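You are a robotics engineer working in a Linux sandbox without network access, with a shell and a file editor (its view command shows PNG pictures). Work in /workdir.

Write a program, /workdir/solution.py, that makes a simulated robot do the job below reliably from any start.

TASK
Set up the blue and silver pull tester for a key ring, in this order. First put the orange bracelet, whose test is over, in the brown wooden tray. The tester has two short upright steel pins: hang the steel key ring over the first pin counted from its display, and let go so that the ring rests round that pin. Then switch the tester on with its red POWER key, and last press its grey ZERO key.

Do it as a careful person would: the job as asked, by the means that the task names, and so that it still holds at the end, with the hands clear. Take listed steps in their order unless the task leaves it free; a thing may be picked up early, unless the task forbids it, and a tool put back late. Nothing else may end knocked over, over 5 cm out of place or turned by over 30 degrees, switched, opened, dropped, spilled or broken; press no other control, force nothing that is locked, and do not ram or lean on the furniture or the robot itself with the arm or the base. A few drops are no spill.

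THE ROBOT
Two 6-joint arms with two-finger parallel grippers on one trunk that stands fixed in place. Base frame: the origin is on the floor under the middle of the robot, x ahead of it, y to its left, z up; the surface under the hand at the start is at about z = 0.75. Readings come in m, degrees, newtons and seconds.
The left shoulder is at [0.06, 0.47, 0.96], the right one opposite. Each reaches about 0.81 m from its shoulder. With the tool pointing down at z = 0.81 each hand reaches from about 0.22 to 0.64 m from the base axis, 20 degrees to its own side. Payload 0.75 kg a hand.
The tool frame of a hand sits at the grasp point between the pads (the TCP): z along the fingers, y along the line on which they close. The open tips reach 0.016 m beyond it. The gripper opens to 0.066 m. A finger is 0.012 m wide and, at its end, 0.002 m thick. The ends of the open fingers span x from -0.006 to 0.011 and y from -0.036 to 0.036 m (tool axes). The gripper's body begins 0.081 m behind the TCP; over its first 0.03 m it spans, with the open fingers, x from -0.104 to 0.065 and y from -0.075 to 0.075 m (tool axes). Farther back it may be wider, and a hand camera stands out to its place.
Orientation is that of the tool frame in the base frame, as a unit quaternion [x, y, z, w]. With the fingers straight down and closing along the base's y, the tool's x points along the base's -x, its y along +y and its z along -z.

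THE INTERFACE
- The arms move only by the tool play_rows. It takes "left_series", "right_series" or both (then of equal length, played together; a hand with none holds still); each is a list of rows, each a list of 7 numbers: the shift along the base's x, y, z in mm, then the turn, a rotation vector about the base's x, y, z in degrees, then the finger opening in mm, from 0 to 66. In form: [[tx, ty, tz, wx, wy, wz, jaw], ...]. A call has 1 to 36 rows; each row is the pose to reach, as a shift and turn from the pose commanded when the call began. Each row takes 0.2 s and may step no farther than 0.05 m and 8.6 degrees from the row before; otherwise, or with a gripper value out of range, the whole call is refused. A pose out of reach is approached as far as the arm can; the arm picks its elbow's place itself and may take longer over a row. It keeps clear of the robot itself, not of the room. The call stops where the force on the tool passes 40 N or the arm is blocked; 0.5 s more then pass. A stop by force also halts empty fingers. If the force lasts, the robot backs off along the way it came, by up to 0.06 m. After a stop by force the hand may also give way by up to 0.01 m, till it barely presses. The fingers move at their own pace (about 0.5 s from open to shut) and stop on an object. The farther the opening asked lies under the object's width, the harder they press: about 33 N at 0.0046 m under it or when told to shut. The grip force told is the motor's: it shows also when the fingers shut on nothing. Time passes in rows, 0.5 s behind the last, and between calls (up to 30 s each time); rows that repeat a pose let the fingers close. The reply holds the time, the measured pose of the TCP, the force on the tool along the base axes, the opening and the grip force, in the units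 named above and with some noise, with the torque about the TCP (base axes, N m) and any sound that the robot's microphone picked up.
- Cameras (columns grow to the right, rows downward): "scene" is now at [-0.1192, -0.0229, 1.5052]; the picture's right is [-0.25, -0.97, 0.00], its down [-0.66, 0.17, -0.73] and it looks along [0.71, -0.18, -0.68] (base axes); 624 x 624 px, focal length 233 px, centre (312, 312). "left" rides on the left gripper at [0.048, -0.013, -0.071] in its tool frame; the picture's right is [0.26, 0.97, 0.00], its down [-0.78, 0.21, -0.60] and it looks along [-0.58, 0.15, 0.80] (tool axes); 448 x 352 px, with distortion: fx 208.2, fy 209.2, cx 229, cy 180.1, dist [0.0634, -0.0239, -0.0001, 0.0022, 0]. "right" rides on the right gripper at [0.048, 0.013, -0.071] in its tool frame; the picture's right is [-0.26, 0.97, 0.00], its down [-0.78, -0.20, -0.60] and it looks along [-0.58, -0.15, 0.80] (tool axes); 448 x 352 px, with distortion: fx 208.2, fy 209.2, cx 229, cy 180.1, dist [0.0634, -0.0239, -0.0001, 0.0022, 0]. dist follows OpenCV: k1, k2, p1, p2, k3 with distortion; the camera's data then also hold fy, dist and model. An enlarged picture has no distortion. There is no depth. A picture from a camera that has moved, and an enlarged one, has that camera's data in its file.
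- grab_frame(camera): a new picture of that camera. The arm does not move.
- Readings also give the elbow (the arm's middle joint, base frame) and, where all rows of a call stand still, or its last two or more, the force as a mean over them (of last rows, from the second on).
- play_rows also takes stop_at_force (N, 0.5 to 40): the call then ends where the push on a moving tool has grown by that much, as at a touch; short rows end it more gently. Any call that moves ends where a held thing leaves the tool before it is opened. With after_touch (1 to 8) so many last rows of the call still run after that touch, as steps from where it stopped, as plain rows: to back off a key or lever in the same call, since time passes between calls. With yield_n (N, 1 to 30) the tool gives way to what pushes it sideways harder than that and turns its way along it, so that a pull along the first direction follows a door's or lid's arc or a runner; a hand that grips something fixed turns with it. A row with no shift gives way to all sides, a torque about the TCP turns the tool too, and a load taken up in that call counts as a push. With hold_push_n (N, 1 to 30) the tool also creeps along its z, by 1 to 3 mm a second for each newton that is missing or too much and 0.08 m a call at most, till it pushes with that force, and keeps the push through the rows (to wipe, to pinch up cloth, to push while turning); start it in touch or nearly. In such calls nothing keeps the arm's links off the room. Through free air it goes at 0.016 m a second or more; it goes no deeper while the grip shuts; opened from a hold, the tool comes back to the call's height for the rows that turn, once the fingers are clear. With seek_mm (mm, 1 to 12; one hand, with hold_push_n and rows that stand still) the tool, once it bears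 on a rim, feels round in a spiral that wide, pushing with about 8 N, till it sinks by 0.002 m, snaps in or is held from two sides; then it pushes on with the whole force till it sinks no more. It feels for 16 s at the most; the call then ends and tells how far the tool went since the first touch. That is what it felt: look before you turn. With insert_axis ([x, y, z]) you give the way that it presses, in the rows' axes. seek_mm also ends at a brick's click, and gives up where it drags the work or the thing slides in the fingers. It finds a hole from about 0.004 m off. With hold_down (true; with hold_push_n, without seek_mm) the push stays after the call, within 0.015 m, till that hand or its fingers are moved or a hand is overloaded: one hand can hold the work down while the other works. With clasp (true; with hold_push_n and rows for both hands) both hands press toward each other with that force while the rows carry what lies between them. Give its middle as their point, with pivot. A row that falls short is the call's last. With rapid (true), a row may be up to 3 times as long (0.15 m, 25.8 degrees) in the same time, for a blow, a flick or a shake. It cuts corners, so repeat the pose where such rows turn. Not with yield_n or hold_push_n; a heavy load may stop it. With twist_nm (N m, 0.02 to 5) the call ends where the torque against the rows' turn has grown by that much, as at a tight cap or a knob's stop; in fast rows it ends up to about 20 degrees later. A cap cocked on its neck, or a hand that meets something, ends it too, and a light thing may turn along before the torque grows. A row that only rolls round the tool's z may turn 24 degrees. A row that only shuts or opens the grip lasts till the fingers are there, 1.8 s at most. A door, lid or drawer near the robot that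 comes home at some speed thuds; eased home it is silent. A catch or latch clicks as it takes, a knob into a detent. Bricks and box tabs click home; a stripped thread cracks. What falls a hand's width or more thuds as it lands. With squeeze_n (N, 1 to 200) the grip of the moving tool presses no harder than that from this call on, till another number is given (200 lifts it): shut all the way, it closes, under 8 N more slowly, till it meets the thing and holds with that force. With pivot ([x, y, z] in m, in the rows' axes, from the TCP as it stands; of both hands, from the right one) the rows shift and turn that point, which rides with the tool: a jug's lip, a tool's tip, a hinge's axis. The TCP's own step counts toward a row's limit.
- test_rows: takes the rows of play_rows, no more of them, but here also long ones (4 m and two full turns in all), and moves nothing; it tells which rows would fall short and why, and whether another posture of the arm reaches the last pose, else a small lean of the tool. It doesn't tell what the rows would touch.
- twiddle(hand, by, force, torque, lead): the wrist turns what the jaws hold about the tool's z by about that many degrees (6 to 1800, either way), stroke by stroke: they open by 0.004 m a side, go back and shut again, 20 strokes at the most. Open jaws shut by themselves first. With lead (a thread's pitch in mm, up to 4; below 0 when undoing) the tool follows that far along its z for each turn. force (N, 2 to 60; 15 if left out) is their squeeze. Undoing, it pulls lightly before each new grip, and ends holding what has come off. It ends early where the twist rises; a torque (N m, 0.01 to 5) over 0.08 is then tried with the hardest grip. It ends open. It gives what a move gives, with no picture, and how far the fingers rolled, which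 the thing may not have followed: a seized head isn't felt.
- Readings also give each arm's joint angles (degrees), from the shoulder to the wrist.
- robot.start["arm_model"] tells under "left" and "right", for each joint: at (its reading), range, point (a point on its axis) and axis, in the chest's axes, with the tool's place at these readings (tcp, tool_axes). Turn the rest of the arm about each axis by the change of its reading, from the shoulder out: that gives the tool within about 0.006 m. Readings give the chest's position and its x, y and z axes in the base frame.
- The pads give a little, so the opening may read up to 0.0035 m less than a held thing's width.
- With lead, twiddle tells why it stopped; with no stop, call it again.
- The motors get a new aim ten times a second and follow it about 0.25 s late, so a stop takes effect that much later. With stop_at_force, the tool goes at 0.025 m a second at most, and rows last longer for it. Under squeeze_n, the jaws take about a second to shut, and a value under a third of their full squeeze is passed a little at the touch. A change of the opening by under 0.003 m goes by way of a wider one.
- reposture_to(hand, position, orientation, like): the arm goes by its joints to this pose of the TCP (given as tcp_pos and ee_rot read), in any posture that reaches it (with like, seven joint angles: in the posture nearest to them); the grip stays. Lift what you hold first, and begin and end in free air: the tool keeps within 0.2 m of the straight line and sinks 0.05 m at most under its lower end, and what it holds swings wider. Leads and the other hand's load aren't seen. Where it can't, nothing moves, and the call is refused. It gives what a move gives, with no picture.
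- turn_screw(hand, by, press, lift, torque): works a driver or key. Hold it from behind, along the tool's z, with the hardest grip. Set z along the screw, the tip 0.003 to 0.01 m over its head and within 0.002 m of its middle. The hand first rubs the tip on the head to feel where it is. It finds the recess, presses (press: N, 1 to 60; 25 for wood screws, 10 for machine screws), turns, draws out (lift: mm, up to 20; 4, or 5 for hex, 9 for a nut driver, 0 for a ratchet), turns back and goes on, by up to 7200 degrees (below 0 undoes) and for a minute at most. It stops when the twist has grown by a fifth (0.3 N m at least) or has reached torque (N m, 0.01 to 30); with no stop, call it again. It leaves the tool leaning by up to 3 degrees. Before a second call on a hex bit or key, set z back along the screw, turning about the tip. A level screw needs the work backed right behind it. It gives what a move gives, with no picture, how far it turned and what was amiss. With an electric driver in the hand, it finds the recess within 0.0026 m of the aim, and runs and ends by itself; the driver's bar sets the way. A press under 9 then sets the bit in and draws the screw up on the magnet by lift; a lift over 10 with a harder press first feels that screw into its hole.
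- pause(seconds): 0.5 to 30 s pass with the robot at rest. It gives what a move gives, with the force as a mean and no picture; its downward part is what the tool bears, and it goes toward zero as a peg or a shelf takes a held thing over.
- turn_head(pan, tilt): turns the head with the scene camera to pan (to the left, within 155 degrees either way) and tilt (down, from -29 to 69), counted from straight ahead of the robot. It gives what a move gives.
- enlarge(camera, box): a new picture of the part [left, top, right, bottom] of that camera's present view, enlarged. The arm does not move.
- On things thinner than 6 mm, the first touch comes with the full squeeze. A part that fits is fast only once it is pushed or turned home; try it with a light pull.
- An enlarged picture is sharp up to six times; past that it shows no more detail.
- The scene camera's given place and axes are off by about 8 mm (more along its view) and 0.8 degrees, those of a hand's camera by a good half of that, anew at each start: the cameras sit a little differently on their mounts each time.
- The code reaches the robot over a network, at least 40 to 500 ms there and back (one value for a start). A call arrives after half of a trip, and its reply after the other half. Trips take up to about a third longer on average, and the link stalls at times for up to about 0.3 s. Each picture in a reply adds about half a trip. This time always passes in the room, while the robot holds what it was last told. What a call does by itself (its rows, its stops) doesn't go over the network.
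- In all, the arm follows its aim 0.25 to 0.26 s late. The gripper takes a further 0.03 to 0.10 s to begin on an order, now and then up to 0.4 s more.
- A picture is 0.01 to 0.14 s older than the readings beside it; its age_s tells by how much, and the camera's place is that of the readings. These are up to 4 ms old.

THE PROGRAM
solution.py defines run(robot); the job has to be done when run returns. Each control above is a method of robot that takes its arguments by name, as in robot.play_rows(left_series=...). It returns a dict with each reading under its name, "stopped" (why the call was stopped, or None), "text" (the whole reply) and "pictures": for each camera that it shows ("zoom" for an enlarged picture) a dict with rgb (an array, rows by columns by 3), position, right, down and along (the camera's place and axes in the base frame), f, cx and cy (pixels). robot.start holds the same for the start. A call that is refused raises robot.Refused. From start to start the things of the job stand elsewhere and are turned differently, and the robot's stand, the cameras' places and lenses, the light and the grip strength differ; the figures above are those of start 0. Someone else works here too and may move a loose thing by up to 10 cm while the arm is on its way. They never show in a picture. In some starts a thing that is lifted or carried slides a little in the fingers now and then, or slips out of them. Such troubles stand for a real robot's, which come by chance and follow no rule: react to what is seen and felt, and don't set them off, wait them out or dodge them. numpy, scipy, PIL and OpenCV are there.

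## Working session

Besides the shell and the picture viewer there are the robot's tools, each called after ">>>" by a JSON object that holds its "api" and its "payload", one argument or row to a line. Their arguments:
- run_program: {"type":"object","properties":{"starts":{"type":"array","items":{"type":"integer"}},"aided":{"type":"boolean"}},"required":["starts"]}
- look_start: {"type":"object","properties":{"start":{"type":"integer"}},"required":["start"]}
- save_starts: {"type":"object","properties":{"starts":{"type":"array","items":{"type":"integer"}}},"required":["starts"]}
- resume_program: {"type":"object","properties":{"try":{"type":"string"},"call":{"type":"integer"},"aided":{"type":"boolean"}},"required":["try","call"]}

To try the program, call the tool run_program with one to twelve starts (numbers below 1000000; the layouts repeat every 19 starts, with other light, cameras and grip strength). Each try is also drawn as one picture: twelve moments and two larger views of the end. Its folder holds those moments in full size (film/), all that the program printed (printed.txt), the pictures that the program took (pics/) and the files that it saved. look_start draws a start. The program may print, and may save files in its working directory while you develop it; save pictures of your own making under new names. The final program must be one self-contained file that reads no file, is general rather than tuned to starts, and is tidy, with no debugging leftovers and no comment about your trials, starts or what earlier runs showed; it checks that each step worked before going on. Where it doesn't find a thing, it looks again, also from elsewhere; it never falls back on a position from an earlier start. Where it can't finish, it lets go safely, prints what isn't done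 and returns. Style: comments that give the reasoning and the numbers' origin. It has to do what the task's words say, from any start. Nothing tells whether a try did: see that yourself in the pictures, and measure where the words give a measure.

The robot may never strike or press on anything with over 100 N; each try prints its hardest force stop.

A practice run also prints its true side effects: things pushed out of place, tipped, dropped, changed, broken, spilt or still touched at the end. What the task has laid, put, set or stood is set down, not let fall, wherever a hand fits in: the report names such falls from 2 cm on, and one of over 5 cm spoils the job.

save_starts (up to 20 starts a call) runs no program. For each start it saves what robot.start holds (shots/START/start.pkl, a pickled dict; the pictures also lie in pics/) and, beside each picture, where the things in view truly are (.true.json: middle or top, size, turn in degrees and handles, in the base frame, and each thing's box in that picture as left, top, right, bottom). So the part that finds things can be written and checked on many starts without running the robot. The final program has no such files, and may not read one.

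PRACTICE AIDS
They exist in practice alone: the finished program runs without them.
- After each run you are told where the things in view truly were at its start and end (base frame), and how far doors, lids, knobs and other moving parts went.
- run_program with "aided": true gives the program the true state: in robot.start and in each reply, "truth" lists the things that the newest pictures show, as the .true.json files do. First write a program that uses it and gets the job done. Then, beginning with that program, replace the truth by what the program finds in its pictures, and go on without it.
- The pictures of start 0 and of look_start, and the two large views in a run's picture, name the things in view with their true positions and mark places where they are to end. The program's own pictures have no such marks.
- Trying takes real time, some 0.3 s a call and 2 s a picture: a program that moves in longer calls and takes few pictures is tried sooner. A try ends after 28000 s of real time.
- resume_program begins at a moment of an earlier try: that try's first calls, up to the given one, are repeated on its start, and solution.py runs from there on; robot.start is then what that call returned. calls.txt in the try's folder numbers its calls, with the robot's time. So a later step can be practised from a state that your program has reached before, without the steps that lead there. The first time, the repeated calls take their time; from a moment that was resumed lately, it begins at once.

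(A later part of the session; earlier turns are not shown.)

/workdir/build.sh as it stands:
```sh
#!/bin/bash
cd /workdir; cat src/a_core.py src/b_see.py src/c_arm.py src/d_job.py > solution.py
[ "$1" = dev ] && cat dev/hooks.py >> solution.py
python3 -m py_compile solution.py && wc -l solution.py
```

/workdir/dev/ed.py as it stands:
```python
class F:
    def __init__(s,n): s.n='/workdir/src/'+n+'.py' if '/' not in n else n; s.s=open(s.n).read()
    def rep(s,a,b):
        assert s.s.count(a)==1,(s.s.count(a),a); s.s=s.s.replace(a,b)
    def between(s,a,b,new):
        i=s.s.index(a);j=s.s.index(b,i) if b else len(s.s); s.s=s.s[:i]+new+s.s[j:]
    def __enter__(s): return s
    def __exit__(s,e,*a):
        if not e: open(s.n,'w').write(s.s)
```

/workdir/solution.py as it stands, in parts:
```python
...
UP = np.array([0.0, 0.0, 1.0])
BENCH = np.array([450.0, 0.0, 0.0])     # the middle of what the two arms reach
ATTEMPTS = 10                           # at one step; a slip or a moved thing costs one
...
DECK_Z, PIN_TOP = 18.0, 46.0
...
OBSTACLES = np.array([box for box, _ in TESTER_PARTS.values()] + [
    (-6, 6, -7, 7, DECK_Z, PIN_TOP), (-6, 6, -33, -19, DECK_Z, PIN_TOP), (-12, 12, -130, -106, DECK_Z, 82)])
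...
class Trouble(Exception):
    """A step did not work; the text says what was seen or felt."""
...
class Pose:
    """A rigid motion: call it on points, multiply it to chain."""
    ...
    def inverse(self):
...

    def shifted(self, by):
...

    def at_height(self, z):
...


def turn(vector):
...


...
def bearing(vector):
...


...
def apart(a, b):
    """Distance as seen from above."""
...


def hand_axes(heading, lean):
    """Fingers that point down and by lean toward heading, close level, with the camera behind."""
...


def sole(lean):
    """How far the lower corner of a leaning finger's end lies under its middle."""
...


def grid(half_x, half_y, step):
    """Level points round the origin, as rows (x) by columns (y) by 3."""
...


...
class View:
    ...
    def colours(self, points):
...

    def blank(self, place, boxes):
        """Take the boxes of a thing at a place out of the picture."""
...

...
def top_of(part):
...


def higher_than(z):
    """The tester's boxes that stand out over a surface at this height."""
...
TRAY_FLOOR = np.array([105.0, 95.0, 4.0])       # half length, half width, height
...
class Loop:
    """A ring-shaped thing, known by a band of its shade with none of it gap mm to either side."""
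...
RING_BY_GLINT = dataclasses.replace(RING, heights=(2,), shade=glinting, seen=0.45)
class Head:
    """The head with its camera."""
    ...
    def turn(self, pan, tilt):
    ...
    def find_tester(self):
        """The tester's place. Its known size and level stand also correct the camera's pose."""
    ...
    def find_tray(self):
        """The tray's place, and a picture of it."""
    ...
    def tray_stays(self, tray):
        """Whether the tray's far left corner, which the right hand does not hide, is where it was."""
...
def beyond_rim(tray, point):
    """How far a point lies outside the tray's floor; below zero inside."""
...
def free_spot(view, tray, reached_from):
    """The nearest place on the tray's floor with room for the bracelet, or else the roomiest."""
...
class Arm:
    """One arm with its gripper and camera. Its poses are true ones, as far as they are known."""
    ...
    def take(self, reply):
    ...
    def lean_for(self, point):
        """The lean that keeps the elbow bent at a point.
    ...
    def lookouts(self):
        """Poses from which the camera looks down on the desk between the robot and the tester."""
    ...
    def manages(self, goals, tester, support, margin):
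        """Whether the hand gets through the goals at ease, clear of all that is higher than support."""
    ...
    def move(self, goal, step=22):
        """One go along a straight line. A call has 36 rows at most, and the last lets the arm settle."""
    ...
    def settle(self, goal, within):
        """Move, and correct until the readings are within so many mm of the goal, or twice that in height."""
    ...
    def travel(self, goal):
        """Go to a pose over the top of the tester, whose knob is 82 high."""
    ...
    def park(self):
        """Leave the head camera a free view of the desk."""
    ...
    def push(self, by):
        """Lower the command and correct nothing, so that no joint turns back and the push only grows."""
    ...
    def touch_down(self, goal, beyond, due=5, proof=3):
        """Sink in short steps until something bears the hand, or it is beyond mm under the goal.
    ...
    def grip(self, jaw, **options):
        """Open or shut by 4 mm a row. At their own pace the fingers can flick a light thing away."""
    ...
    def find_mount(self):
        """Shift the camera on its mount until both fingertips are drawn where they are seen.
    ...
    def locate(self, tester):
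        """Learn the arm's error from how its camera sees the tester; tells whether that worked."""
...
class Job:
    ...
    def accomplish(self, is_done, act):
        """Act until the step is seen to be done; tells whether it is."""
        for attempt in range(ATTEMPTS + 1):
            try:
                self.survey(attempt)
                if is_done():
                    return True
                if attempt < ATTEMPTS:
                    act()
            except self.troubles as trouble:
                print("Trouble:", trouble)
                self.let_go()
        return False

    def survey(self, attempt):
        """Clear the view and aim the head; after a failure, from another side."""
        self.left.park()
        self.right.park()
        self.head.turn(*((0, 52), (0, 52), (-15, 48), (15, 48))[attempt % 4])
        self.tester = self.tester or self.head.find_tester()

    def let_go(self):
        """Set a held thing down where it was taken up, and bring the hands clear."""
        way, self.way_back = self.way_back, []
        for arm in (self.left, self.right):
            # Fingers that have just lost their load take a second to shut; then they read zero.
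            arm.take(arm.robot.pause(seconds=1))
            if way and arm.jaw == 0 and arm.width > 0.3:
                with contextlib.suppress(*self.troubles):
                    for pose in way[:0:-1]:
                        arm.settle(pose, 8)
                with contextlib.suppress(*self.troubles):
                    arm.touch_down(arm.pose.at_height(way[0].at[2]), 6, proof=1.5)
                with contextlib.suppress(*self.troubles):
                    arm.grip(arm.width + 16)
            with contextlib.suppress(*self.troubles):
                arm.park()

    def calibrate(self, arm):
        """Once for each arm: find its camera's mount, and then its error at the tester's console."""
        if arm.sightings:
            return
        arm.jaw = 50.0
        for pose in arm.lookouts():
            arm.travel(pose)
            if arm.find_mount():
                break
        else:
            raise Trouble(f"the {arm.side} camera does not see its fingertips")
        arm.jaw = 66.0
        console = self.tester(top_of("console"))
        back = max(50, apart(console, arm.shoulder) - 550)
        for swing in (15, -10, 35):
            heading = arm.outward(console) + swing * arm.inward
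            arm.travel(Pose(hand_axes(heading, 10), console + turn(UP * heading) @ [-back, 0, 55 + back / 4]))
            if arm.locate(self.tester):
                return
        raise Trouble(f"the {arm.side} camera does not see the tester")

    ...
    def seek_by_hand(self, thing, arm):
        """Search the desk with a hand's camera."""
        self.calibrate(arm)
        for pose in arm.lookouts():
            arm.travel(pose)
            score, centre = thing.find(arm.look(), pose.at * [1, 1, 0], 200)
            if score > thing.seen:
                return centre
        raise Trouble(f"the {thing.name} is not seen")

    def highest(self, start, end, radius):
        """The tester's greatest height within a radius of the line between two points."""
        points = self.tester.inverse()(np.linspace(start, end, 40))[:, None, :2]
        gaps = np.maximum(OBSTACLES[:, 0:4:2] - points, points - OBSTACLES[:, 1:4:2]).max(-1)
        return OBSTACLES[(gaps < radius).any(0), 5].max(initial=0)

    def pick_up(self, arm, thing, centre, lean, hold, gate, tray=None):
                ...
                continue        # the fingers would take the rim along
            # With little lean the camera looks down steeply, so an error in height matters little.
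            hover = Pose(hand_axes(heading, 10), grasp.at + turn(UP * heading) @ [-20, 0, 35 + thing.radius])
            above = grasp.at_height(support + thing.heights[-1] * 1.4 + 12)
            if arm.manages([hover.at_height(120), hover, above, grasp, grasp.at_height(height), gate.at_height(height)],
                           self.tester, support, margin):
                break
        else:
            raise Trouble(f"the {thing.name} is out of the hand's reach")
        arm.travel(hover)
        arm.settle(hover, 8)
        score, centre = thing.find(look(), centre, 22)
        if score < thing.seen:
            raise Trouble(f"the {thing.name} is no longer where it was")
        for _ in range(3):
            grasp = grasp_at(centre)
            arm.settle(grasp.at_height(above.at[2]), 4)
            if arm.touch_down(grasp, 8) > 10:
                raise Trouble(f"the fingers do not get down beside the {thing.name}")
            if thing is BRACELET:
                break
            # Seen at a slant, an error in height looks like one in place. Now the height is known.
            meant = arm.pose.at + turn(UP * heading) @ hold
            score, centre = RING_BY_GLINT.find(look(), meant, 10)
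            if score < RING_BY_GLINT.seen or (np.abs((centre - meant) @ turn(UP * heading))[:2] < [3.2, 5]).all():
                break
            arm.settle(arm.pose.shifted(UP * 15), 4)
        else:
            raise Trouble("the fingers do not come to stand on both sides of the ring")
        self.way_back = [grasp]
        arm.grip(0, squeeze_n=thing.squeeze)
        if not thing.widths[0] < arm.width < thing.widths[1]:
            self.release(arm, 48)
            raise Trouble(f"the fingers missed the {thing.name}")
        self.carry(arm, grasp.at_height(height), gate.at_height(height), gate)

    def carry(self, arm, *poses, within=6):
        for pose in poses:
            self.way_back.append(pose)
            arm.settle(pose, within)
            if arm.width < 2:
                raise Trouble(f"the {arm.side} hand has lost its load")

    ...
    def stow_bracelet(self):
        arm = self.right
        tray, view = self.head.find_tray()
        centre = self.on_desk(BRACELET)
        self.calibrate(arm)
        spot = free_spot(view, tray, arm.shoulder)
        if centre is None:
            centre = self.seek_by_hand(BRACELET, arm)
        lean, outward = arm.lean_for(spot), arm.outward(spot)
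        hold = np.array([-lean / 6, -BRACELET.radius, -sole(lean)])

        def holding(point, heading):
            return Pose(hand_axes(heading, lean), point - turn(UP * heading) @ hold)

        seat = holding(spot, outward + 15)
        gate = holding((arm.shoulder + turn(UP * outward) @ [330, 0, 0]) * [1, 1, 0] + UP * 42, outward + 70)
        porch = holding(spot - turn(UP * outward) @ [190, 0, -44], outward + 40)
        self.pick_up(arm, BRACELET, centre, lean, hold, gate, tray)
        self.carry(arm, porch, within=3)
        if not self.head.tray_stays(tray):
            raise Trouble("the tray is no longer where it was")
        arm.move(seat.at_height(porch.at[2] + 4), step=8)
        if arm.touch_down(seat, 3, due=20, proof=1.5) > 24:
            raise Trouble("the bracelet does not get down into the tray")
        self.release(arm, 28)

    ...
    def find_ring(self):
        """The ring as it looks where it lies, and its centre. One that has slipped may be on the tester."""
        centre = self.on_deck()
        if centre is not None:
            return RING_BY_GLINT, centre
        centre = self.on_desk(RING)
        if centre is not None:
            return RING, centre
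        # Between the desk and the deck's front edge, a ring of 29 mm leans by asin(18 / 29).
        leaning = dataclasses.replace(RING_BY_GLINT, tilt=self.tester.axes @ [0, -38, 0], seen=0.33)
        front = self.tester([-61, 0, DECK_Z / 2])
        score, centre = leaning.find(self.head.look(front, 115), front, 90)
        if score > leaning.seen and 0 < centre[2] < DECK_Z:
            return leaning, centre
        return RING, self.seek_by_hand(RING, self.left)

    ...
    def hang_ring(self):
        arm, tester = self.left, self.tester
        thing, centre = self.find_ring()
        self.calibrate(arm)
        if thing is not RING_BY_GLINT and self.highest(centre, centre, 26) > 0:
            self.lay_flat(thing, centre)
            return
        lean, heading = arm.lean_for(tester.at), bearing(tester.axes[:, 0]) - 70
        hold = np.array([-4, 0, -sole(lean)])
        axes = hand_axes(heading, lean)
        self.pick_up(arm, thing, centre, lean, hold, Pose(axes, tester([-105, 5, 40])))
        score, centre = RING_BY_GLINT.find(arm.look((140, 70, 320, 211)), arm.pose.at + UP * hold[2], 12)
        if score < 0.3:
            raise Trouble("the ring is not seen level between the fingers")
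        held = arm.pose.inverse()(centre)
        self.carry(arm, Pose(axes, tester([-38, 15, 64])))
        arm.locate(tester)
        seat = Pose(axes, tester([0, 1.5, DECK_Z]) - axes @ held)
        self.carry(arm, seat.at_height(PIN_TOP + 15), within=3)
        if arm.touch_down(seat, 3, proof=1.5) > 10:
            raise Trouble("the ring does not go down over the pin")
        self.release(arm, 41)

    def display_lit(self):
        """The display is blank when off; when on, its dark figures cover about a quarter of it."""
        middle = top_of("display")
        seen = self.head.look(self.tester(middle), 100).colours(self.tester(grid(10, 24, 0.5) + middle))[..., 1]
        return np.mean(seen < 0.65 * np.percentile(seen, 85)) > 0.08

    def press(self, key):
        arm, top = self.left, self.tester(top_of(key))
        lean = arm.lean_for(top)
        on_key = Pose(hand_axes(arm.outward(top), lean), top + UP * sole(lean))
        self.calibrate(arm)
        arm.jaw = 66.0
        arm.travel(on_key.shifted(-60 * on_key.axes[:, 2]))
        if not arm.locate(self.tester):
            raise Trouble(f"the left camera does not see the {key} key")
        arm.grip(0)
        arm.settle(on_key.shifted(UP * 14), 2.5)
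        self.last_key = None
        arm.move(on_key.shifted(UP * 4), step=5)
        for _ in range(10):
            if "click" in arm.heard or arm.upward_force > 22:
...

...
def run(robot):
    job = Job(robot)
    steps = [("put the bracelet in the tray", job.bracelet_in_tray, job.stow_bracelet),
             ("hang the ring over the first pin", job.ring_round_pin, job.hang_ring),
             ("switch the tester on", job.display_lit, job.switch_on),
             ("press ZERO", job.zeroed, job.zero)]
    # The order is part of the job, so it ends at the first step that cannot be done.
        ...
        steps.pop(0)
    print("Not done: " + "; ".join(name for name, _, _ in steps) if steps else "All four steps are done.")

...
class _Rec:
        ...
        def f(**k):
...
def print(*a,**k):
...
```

View /workdir/pics/m.png

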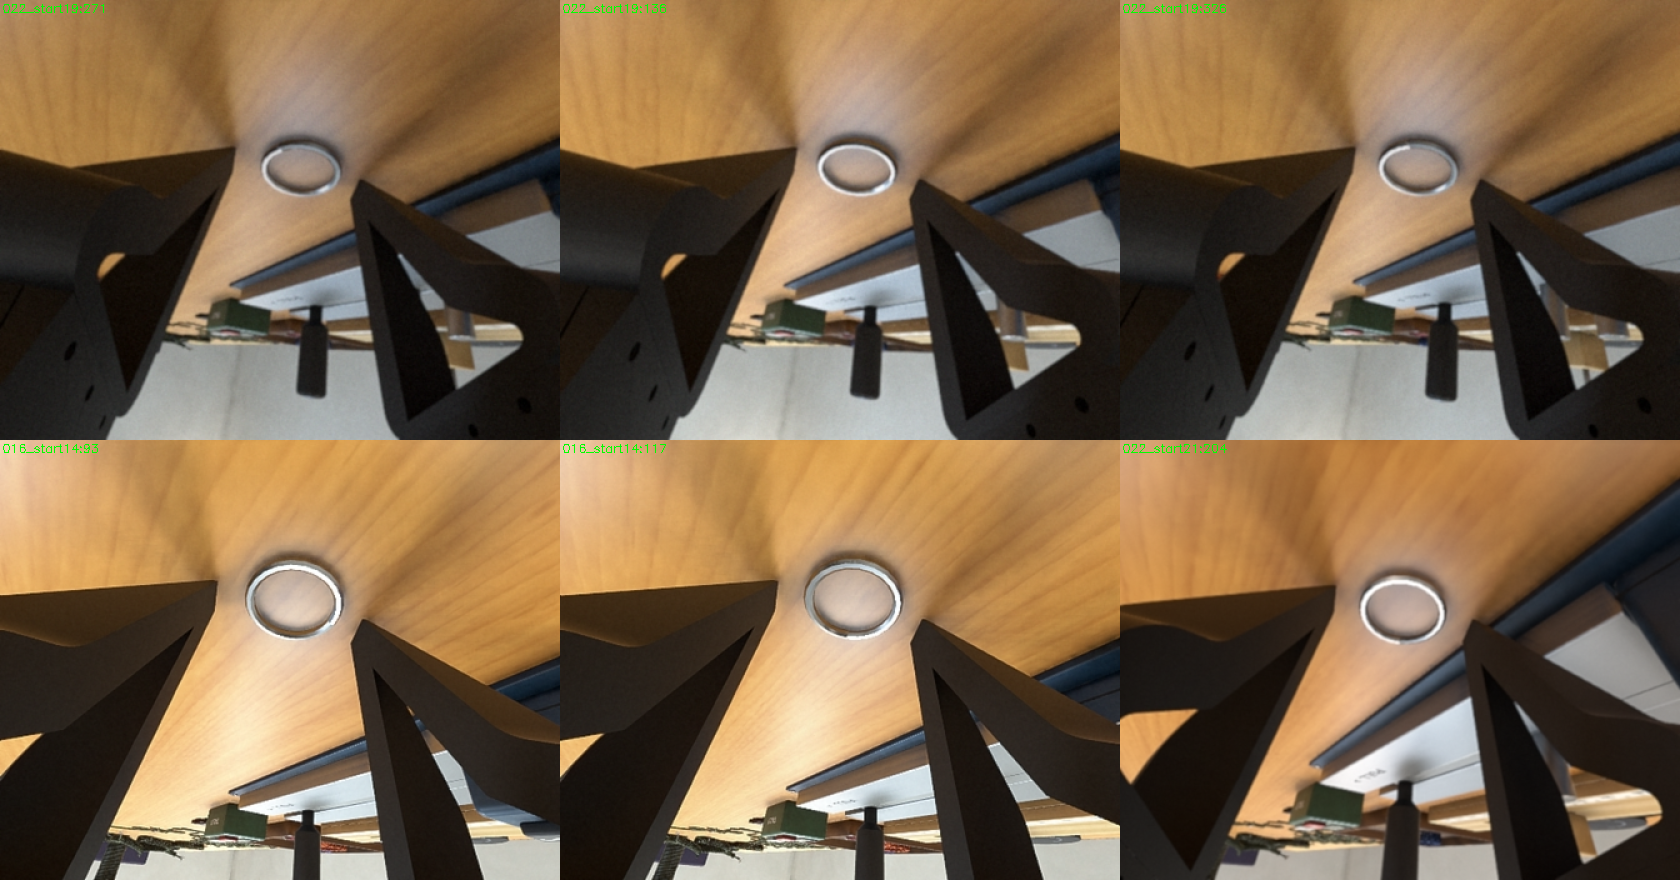

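```bash
cd /workdir && cp -r src dev/src_022 && cat > src/d_job.py <<'E'


# ----------------------------------------------------------------------------------- the job

class Job:
    """The four steps, each with its check. The right hand is on the tray's side, the left on the console's."""

    def __init__(self, robot):
        self.head, self.left, self.right = Head(robot), Arm(robot, "left"), Arm(robot, "right")
        self.troubles = (Trouble, robot.Refused)
        self.tester = None
        self.last_key = None        # the key that clicked last
        self.way_back = []          # the poses that a held thing has come through

    def accomplish(self, is_done, act):
        """Act until the step is seen to be done; tells whether it is."""
        for attempt in range(ATTEMPTS + 1):
            try:
                self.survey(attempt)
                if is_done():
                    return True
                if attempt < ATTEMPTS:
                    act()
            except self.troubles as trouble:
                print("Trouble:", trouble)
                self.let_go()
        return False

    def survey(self, attempt):
        """Clear the view and aim the head; after a failure, from another side."""
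        self.left.park()
        self.right.park()
        self.head.turn(*((0, 52), (0, 52), (-15, 48), (15, 48))[attempt % 4])
        self.tester = self.tester or self.head.find_tester()

    def let_go(self):
        """Set a held thing down where it was taken up, and bring the hands clear."""
        way, self.way_back = self.way_back, []
        for arm in (self.left, self.right):
            # Fingers that have just lost their load take a second to shut; then they read zero.
            arm.take(arm.robot.pause(seconds=1))
            if way and arm.jaw == 0 and arm.width > 0.3:
                with contextlib.suppress(*self.troubles):
                    for pose in way[:0:-1]:
                        arm.settle(pose, 8)
                with contextlib.suppress(*self.troubles):
                    arm.touch_down(arm.pose.at_height(way[0].at[2]), 6, proof=LIGHTLY)
                with contextlib.suppress(*self.troubles):
                    arm.grip(arm.width + 16)
            with contextlib.suppress(*self.troubles):
                arm.park()

    def calibrate(self, arm):
        """Once for each arm: find its camera's mount, and then its error at the tester's console."""
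        if arm.sightings:
            return
        arm.jaw = 50.0      # both tips are then well inside the picture
        for pose in arm.lookouts():
            arm.travel(pose)
            if arm.find_mount():
                break
        else:
            raise Trouble(f"the {arm.side} camera does not see its fingertips")
        arm.jaw = 66.0
        console = self.tester(top_of("console"))
        back = max(50, apart(console, arm.shoulder) - 550)      # keeps the elbow bent
        for swing in (15, -10, 35):
            heading = arm.outward(console) + swing * arm.inward
            arm.travel(Pose(hand_axes(heading, 10), console + turn(UP * heading) @ [-back, 0, 55 + back / 4]))
            if arm.locate(self.tester):
                return
        raise Trouble(f"the {arm.side} camera does not see the tester")

    # Finding things

    def on_desk(self, thing):
        """Where the head sees a thing on the desk, or None: first all over it, then enlarged."""
        centre = BENCH
        for half, search in ((520, 500), (100, 15)):
            score, centre = thing.find(self.head.look(centre, half).blank(self.tester, OBSTACLES), centre, search)
        return centre if score > thing.seen else None

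    def on_deck(self):
        """Where the head sees the ring on the tester's deck, which is 100 wide, or None."""
        view = self.head.look(self.tester.at, 115).blank(self.tester, higher_than(DECK_Z))
        score, centre = RING_BY_GLINT.find(view, self.tester(top_of("deck")), 105)
        return centre if score > RING_BY_GLINT.seen and abs(self.tester.inverse()(centre)[0]) < 55 else None

    def seek_by_hand(self, thing, arm):
        """Search the desk with a hand's camera."""
        self.calibrate(arm)
        for pose in arm.lookouts():
            arm.travel(pose)
            score, centre = thing.find(arm.look(), pose.at * [1, 1, 0], 200)
            if score > thing.seen:
                return centre
        raise Trouble(f"the {thing.name} is not seen")

    def find_ring(self):
        """The ring as it looks where it lies, and its centre. One that has slipped may be on the tester."""
        centre = self.on_deck()
        if centre is not None:
            return RING_BY_GLINT, centre
        centre = self.on_desk(RING)
        if centre is not None:
            return RING, centre
        # From the desk up to the deck's front edge, a ring of 29 leans by asin(18 / 29).
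        leaning = dataclasses.replace(RING_BY_GLINT, tilt=self.tester.axes @ [0, -38, 0], seen=0.33)
        front = self.tester([-61, 0, DECK_Z / 2])
        score, centre = leaning.find(self.head.look(front, 115), front, 90)
        if score > leaning.seen and 0 < centre[2] < DECK_Z:
            return leaning, centre
        return RING, self.seek_by_hand(RING, self.left)

    # Handling things

    def highest(self, start, end, radius):
        """The tester's greatest height within a radius of the line between two points."""
        points = self.tester.inverse()(np.linspace(start, end, 40))[:, None, :2]
        gaps = np.maximum(OBSTACLES[:, 0:4:2] - points, points - OBSTACLES[:, 1:4:2]).max(-1)
        return OBSTACLES[(gaps < radius).any(0), 5].max(initial=0)

    def plan_grasp(self, arm, thing, centre, lean, gate, tray):
        """The heading to grip a thing with, a pose to look at it from, and the height to carry it at."""
        # Carried 15 above what is in the way, a thing that slips out does not fall far.
        low = max(gate.at[2], self.highest(centre, gate.at, 1.5 * thing.radius) + 15 + sole(lean))
        headings = sorted(np.arange(-35, 176, 15) * arm.inward, key=lambda one: abs(one - bearing(gate.axes[:, 2])))
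        for (height, margin), heading in itertools.product(((low, 24), (low, 10), (110, 10)), headings):
            grasp = thing.grasp(centre, heading, lean)
            if tray and abs(beyond_rim(tray, grasp.at)) < 30:
                continue        # the fingers would take the rim along
            # With little lean the camera looks down steeply, so an error in height matters little.
            hover = Pose(hand_axes(heading, 10), grasp.at + turn(UP * heading) @ [-20, 0, 35 + thing.radius])
            way = [hover.at_height(120), hover, grasp.at_height(centre[2] + thing.clearance), grasp,
                   grasp.at_height(height), gate.at_height(height)]
            if arm.manages(way, self.tester, centre[2], margin):
                return heading, hover, height
        raise Trouble(f"the {thing.name} is out of the hand's reach")

    def pick_up(self, arm, thing, centre, lean, gate, tray=None):
        """Look at a thing from close by, grip it with the fingers' ends on its support, and carry it to gate."""
        def look():
            return arm.look().blank(self.tester, higher_than(support))

        arm.jaw, support = 48.0, centre[2]      # leaves 7 on either side of the ring
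        heading, hover, height = self.plan_grasp(arm, thing, centre, lean, gate, tray)
        arm.travel(hover)
        arm.settle(hover, 8)
        score, centre = thing.find(look(), centre, 22)
        if score < thing.seen:
            raise Trouble(f"the {thing.name} is no longer where it was")
        for _ in range(3):
            grasp = thing.grasp(centre, heading, lean)
            arm.settle(grasp.at_height(support + thing.clearance), 4)
            if arm.touch_down(grasp, 8) > 10:
                raise Trouble(f"the fingers do not get down beside the {thing.name}")
            if thing is BRACELET:
                break
            # Seen at a slant, an error in height looks like one in place, and now the height is known.
            # Its shadow makes the lying ring look 1.5 lower. It must lie within the pads' width.
            meant = centre + arm.pose.at - grasp.at
            score, centre = RING_BY_GLINT.find(look(), meant - UP * 1.5, 10)
            centre[2] = meant[2]
            if score < RING_BY_GLINT.seen or (np.abs((centre - meant) @ turn(UP * heading))[:2] < [3.2, 5]).all():
                break
            arm.settle(arm.pose.shifted(UP * 15), 4)
        else:
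            raise Trouble("the fingers do not come to stand on both sides of the ring")
        self.way_back = [grasp]
        arm.grip(0, squeeze_n=thing.squeeze)
        if not thing.widths[0] < arm.width < thing.widths[1]:
            self.release(arm, 48)
            raise Trouble(f"the fingers missed the {thing.name}")
        self.carry(arm, grasp.at_height(height), gate.at_height(height), gate)

    def carry(self, arm, *poses, within=6):
        """Take the held thing through the poses, and check at each that it is still there."""
        for pose in poses:
            self.way_back.append(pose)
            arm.settle(pose, within)
            if arm.width < 2:
                raise Trouble(f"the {arm.side} hand has lost its load")

    def release(self, arm, jaw):
        self.way_back = []
        arm.grip(jaw)

    # The bracelet

    def bracelet_in_tray(self):
        tray, view = self.head.find_tray()
        score, centre = BRACELET.find(view, tray(UP * TRAY_FLOOR[2]), 130)
        return score > BRACELET.seen and beyond_rim(tray, centre) < -BRACELET.radius

    def stow_bracelet(self):
        arm = self.right
        tray, view = self.head.find_tray()
        centre = self.on_desk(BRACELET)
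        if centre is None:
            centre = self.seek_by_hand(BRACELET, arm)
        self.calibrate(arm)
        spot = free_spot(view, tray, arm.shoulder)
        # The tray lies at the end of the arm's reach. The bracelet is gripped with the lean that is
        # needed there, so that it arrives level. Near the shoulder, the hand leans across the arm.
        lean, outward = arm.lean_for(spot), arm.outward(spot)
        ahead = turn(UP * outward)[:, 0]
        # The way leads 42 over the desk, which clears the tray's rim and the small things before it.
        gate = BRACELET.grasp(arm.shoulder * [1, 1, 0] + 330 * ahead + UP * 42, outward + 70, lean)
        porch = BRACELET.grasp(spot - 190 * ahead + UP * 44, outward + 40, lean)
        seat = BRACELET.grasp(spot, outward + 15, lean)
        self.pick_up(arm, BRACELET, centre, lean, gate, tray)
        self.carry(arm, porch, within=3)
        if not self.head.tray_stays(tray):
            raise Trouble("the tray is no longer where it was")
        # The stretched arm goes out in one slow move: a correction would turn its joints back.
        arm.move(seat.at_height(porch.at[2] + 4), step=8)
        # The bracelet may droop, so that a touch is due early; above the rim's height it is not in.
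        if arm.touch_down(seat, 3, due=20, proof=LIGHTLY) > 24:
            raise Trouble("the bracelet does not get down into the tray")
        self.release(arm, 28)       # the inner finger stays clear of the far wall

    # The ring

    def ring_round_pin(self):
        """Round the pin, the ring's centre is within 7 of it; beside the pin, 22 away or more."""
        centre = self.on_deck()
        return centre is not None and apart(centre, self.tester.at) < 9

    def lay_flat(self, ring, centre):
        """Take a ring that lies against the tester, and lay it on the open desk before it."""
        arm, lean = self.left, 30       # so that the fingers' backs pass the console
        seat = ring.grasp(self.tester([-114, 5, 0]), bearing(self.tester.axes[:, 0]), lean)
        self.pick_up(arm, ring, centre, lean, seat.shifted(UP * 20))
        arm.touch_down(seat, 3, due=12, proof=LIGHTLY)
        self.release(arm, 48)

    def hang_ring(self):
        arm, tester = self.left, self.tester
        ring, centre = self.find_ring()
        self.calibrate(arm)
        if ring is not RING_BY_GLINT and self.highest(centre, centre, 26) > 0:      # a finger would stand on it
            self.lay_flat(ring, centre)
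            return
        # The fingers close nearly across the deck, so neither comes near the second pin.
        lean, heading = arm.lean_for(tester.at), bearing(tester.axes[:, 0]) - 70
        axes = hand_axes(heading, lean)
        self.pick_up(arm, ring, centre, lean, Pose(axes, tester([-105, 5, 40])))
        # The ring shifts as it is gripped. Its place in the hand, and the hand's place as seen from
        # just before the pin, leave only the last 40 mm to the joints' readings.
        score, centre = RING_BY_GLINT.find(arm.look(BETWEEN_FINGERS), arm.pose.at - UP * sole(lean), 12)
        if score < 0.3:
            raise Trouble("the ring is not seen level between the fingers")
        held = arm.pose.inverse()(centre)
        self.carry(arm, Pose(axes, tester([-38, 15, PIN_TOP + 18])))
        arm.locate(tester)
        seat = Pose(axes, tester([0, 1.5, DECK_Z]) - axes @ held)       # a little away from the second pin
        self.carry(arm, seat.at_height(PIN_TOP + 15), within=3)
        if arm.touch_down(seat, 3, proof=LIGHTLY) > 10:
            raise Trouble("the ring does not go down over the pin")
        self.release(arm, 41)

    # The keys

    def display_lit(self):
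        """The display is blank when off; when on, its dark figures cover about a quarter of it."""
        middle = top_of("display")
        seen = self.head.look(self.tester(middle), 100).colours(self.tester(grid(10, 24, 0.5) + middle))[..., 1]
        return np.mean(seen < 0.65 * np.percentile(seen, 85)) > 0.08

    def press(self, key):
        """Press a key with the shut fingertips until it clicks."""
        arm, top = self.left, self.tester(top_of(key))
        lean = arm.lean_for(top)
        on_key = Pose(hand_axes(arm.outward(top), lean), top + UP * sole(lean))
        self.calibrate(arm)
        arm.jaw = 66.0
        arm.travel(on_key.shifted(-60 * on_key.axes[:, 2]))
        if not arm.locate(self.tester):
            raise Trouble(f"the left camera does not see the {key} key")
        arm.grip(0)
        arm.settle(on_key.shifted(UP * 14), 2.5)
        self.last_key = None
        arm.move(on_key.shifted(UP * 4), step=5)
        # The soft arm builds up its push step by step. A key gives at well under 22 N, friction included.
        for _ in range(10):
            if "click" in arm.heard or arm.upward_force > 22:
                break
            arm.push(3)
        if "click" in arm.heard:
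            self.last_key = key
            arm.push(2)     # the key's whole travel
        arm.move(on_key.shifted(UP * 45), step=12)

    def switch_on(self):
        self.press("POWER")

    def zeroed(self):
        """The unloaded tester shows zero either way, so the key's click is the proof."""
        return self.last_key == "ZERO" and self.display_lit()

    def zero(self):
        self.press("ZERO" if self.display_lit() else "POWER")


def run(robot):
    job = Job(robot)
    steps = [("put the bracelet in the tray", job.bracelet_in_tray, job.stow_bracelet),
             ("hang the ring over the first pin", job.ring_round_pin, job.hang_ring),
             ("switch the tester on", job.display_lit, job.switch_on),
             ("press ZERO", job.zeroed, job.zero)]
    # The order is part of the job, so it ends at the first step that cannot be done.
    while steps and job.accomplish(*steps[0][1:]):
        steps.pop(0)
    print("Not done: " + "; ".join(name for name, _, _ in steps) if steps else "All four steps are done.")
E
PYTHONPATH=dev python3 - <<'E'
from ed import F
with F('a_core') as f:
    f.rep('''TRAIL = np.array([0.13, 0.9, 0.4, 0.1, 0.25, 0.1])
''','''TRAIL = np.array([0.13, 0.9, 0.4, 0.1, 0.25, 0.1])
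LIGHTLY = 1.5       # newtons that prove a touch when a thing is set down; the reading's noise is 0.5
BETWEEN_FINGERS = (140, 70, 320, 211)       # that part of a hand camera's picture
''')
with F('b_see') as f:
    f.rep('''    widths: tuple       # the least''','''    hold: tuple         # where its centre lies in the hand: ahead of the fingers' middle, and to their left
    clearance: float    # the height at which the fingers pass over it
    widths: tuple       # the least''')
    f.rep('''    def find(self, view, near, search):''','''    def grasp(self, centre, heading, lean):
        """The hand's pose that holds it level, with the fingers' lowest corners on its support."""
        return Pose(hand_axes(heading, lean), centre - turn(UP * heading) @ [*self.hold, -sole(lean)])

    def find(self, view, near, search):''')
    f.between("# The bracelet is held by","RING_BY_GLINT =",'''# The bracelet is held by its 10 mm wall, with all the grip there is so that it does not droop. The
# ring is held across its 33 mm by the fingers' lowest corners, gently so that it does not squirt out.
BRACELET = Loop("bracelet", radius=33, gap=17, heights=(5, 15), shade=orange, seen=0.52,
                hold=(-5, -33), clearance=33, widths=(3, 20), squeeze=200)
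RING = Loop("ring", radius=14.7, gap=6, heights=(3.3,), shade=grey, seen=0.52,
            hold=(-4, 0), clearance=17, widths=(25, 34), squeeze=14)
''')
    f.s='\n'+f.s+'\n'
with F('c_arm') as f:
    f.rep('''        hand falling behind its steps while the force grows past what it read in free air.
''','''        hand falling behind its steps while the force grows past what it read in free air: by 6 N,
        or by proof N within due mm of the goal, where a touch is expected.
''')
    f.rep("# Where a touch is due, less proof will do. Friction alone","# Friction alone")
E
./build.sh dev; grep -nE -B3 -A1 "^BROWN|^# -+ arms" solution.py
```

```text
1148 solution.py
282-    return OBSTACLES[OBSTACLES[:, 5] > z + 1]
283-
284-
285:BROWN = (105, 75, 55)
286-# The tray is 220 by 200 by 25, less its rounded edges.
--
447-
448-
449-
450:# -------------------------------------------------------------------------------------- arms
451-
```

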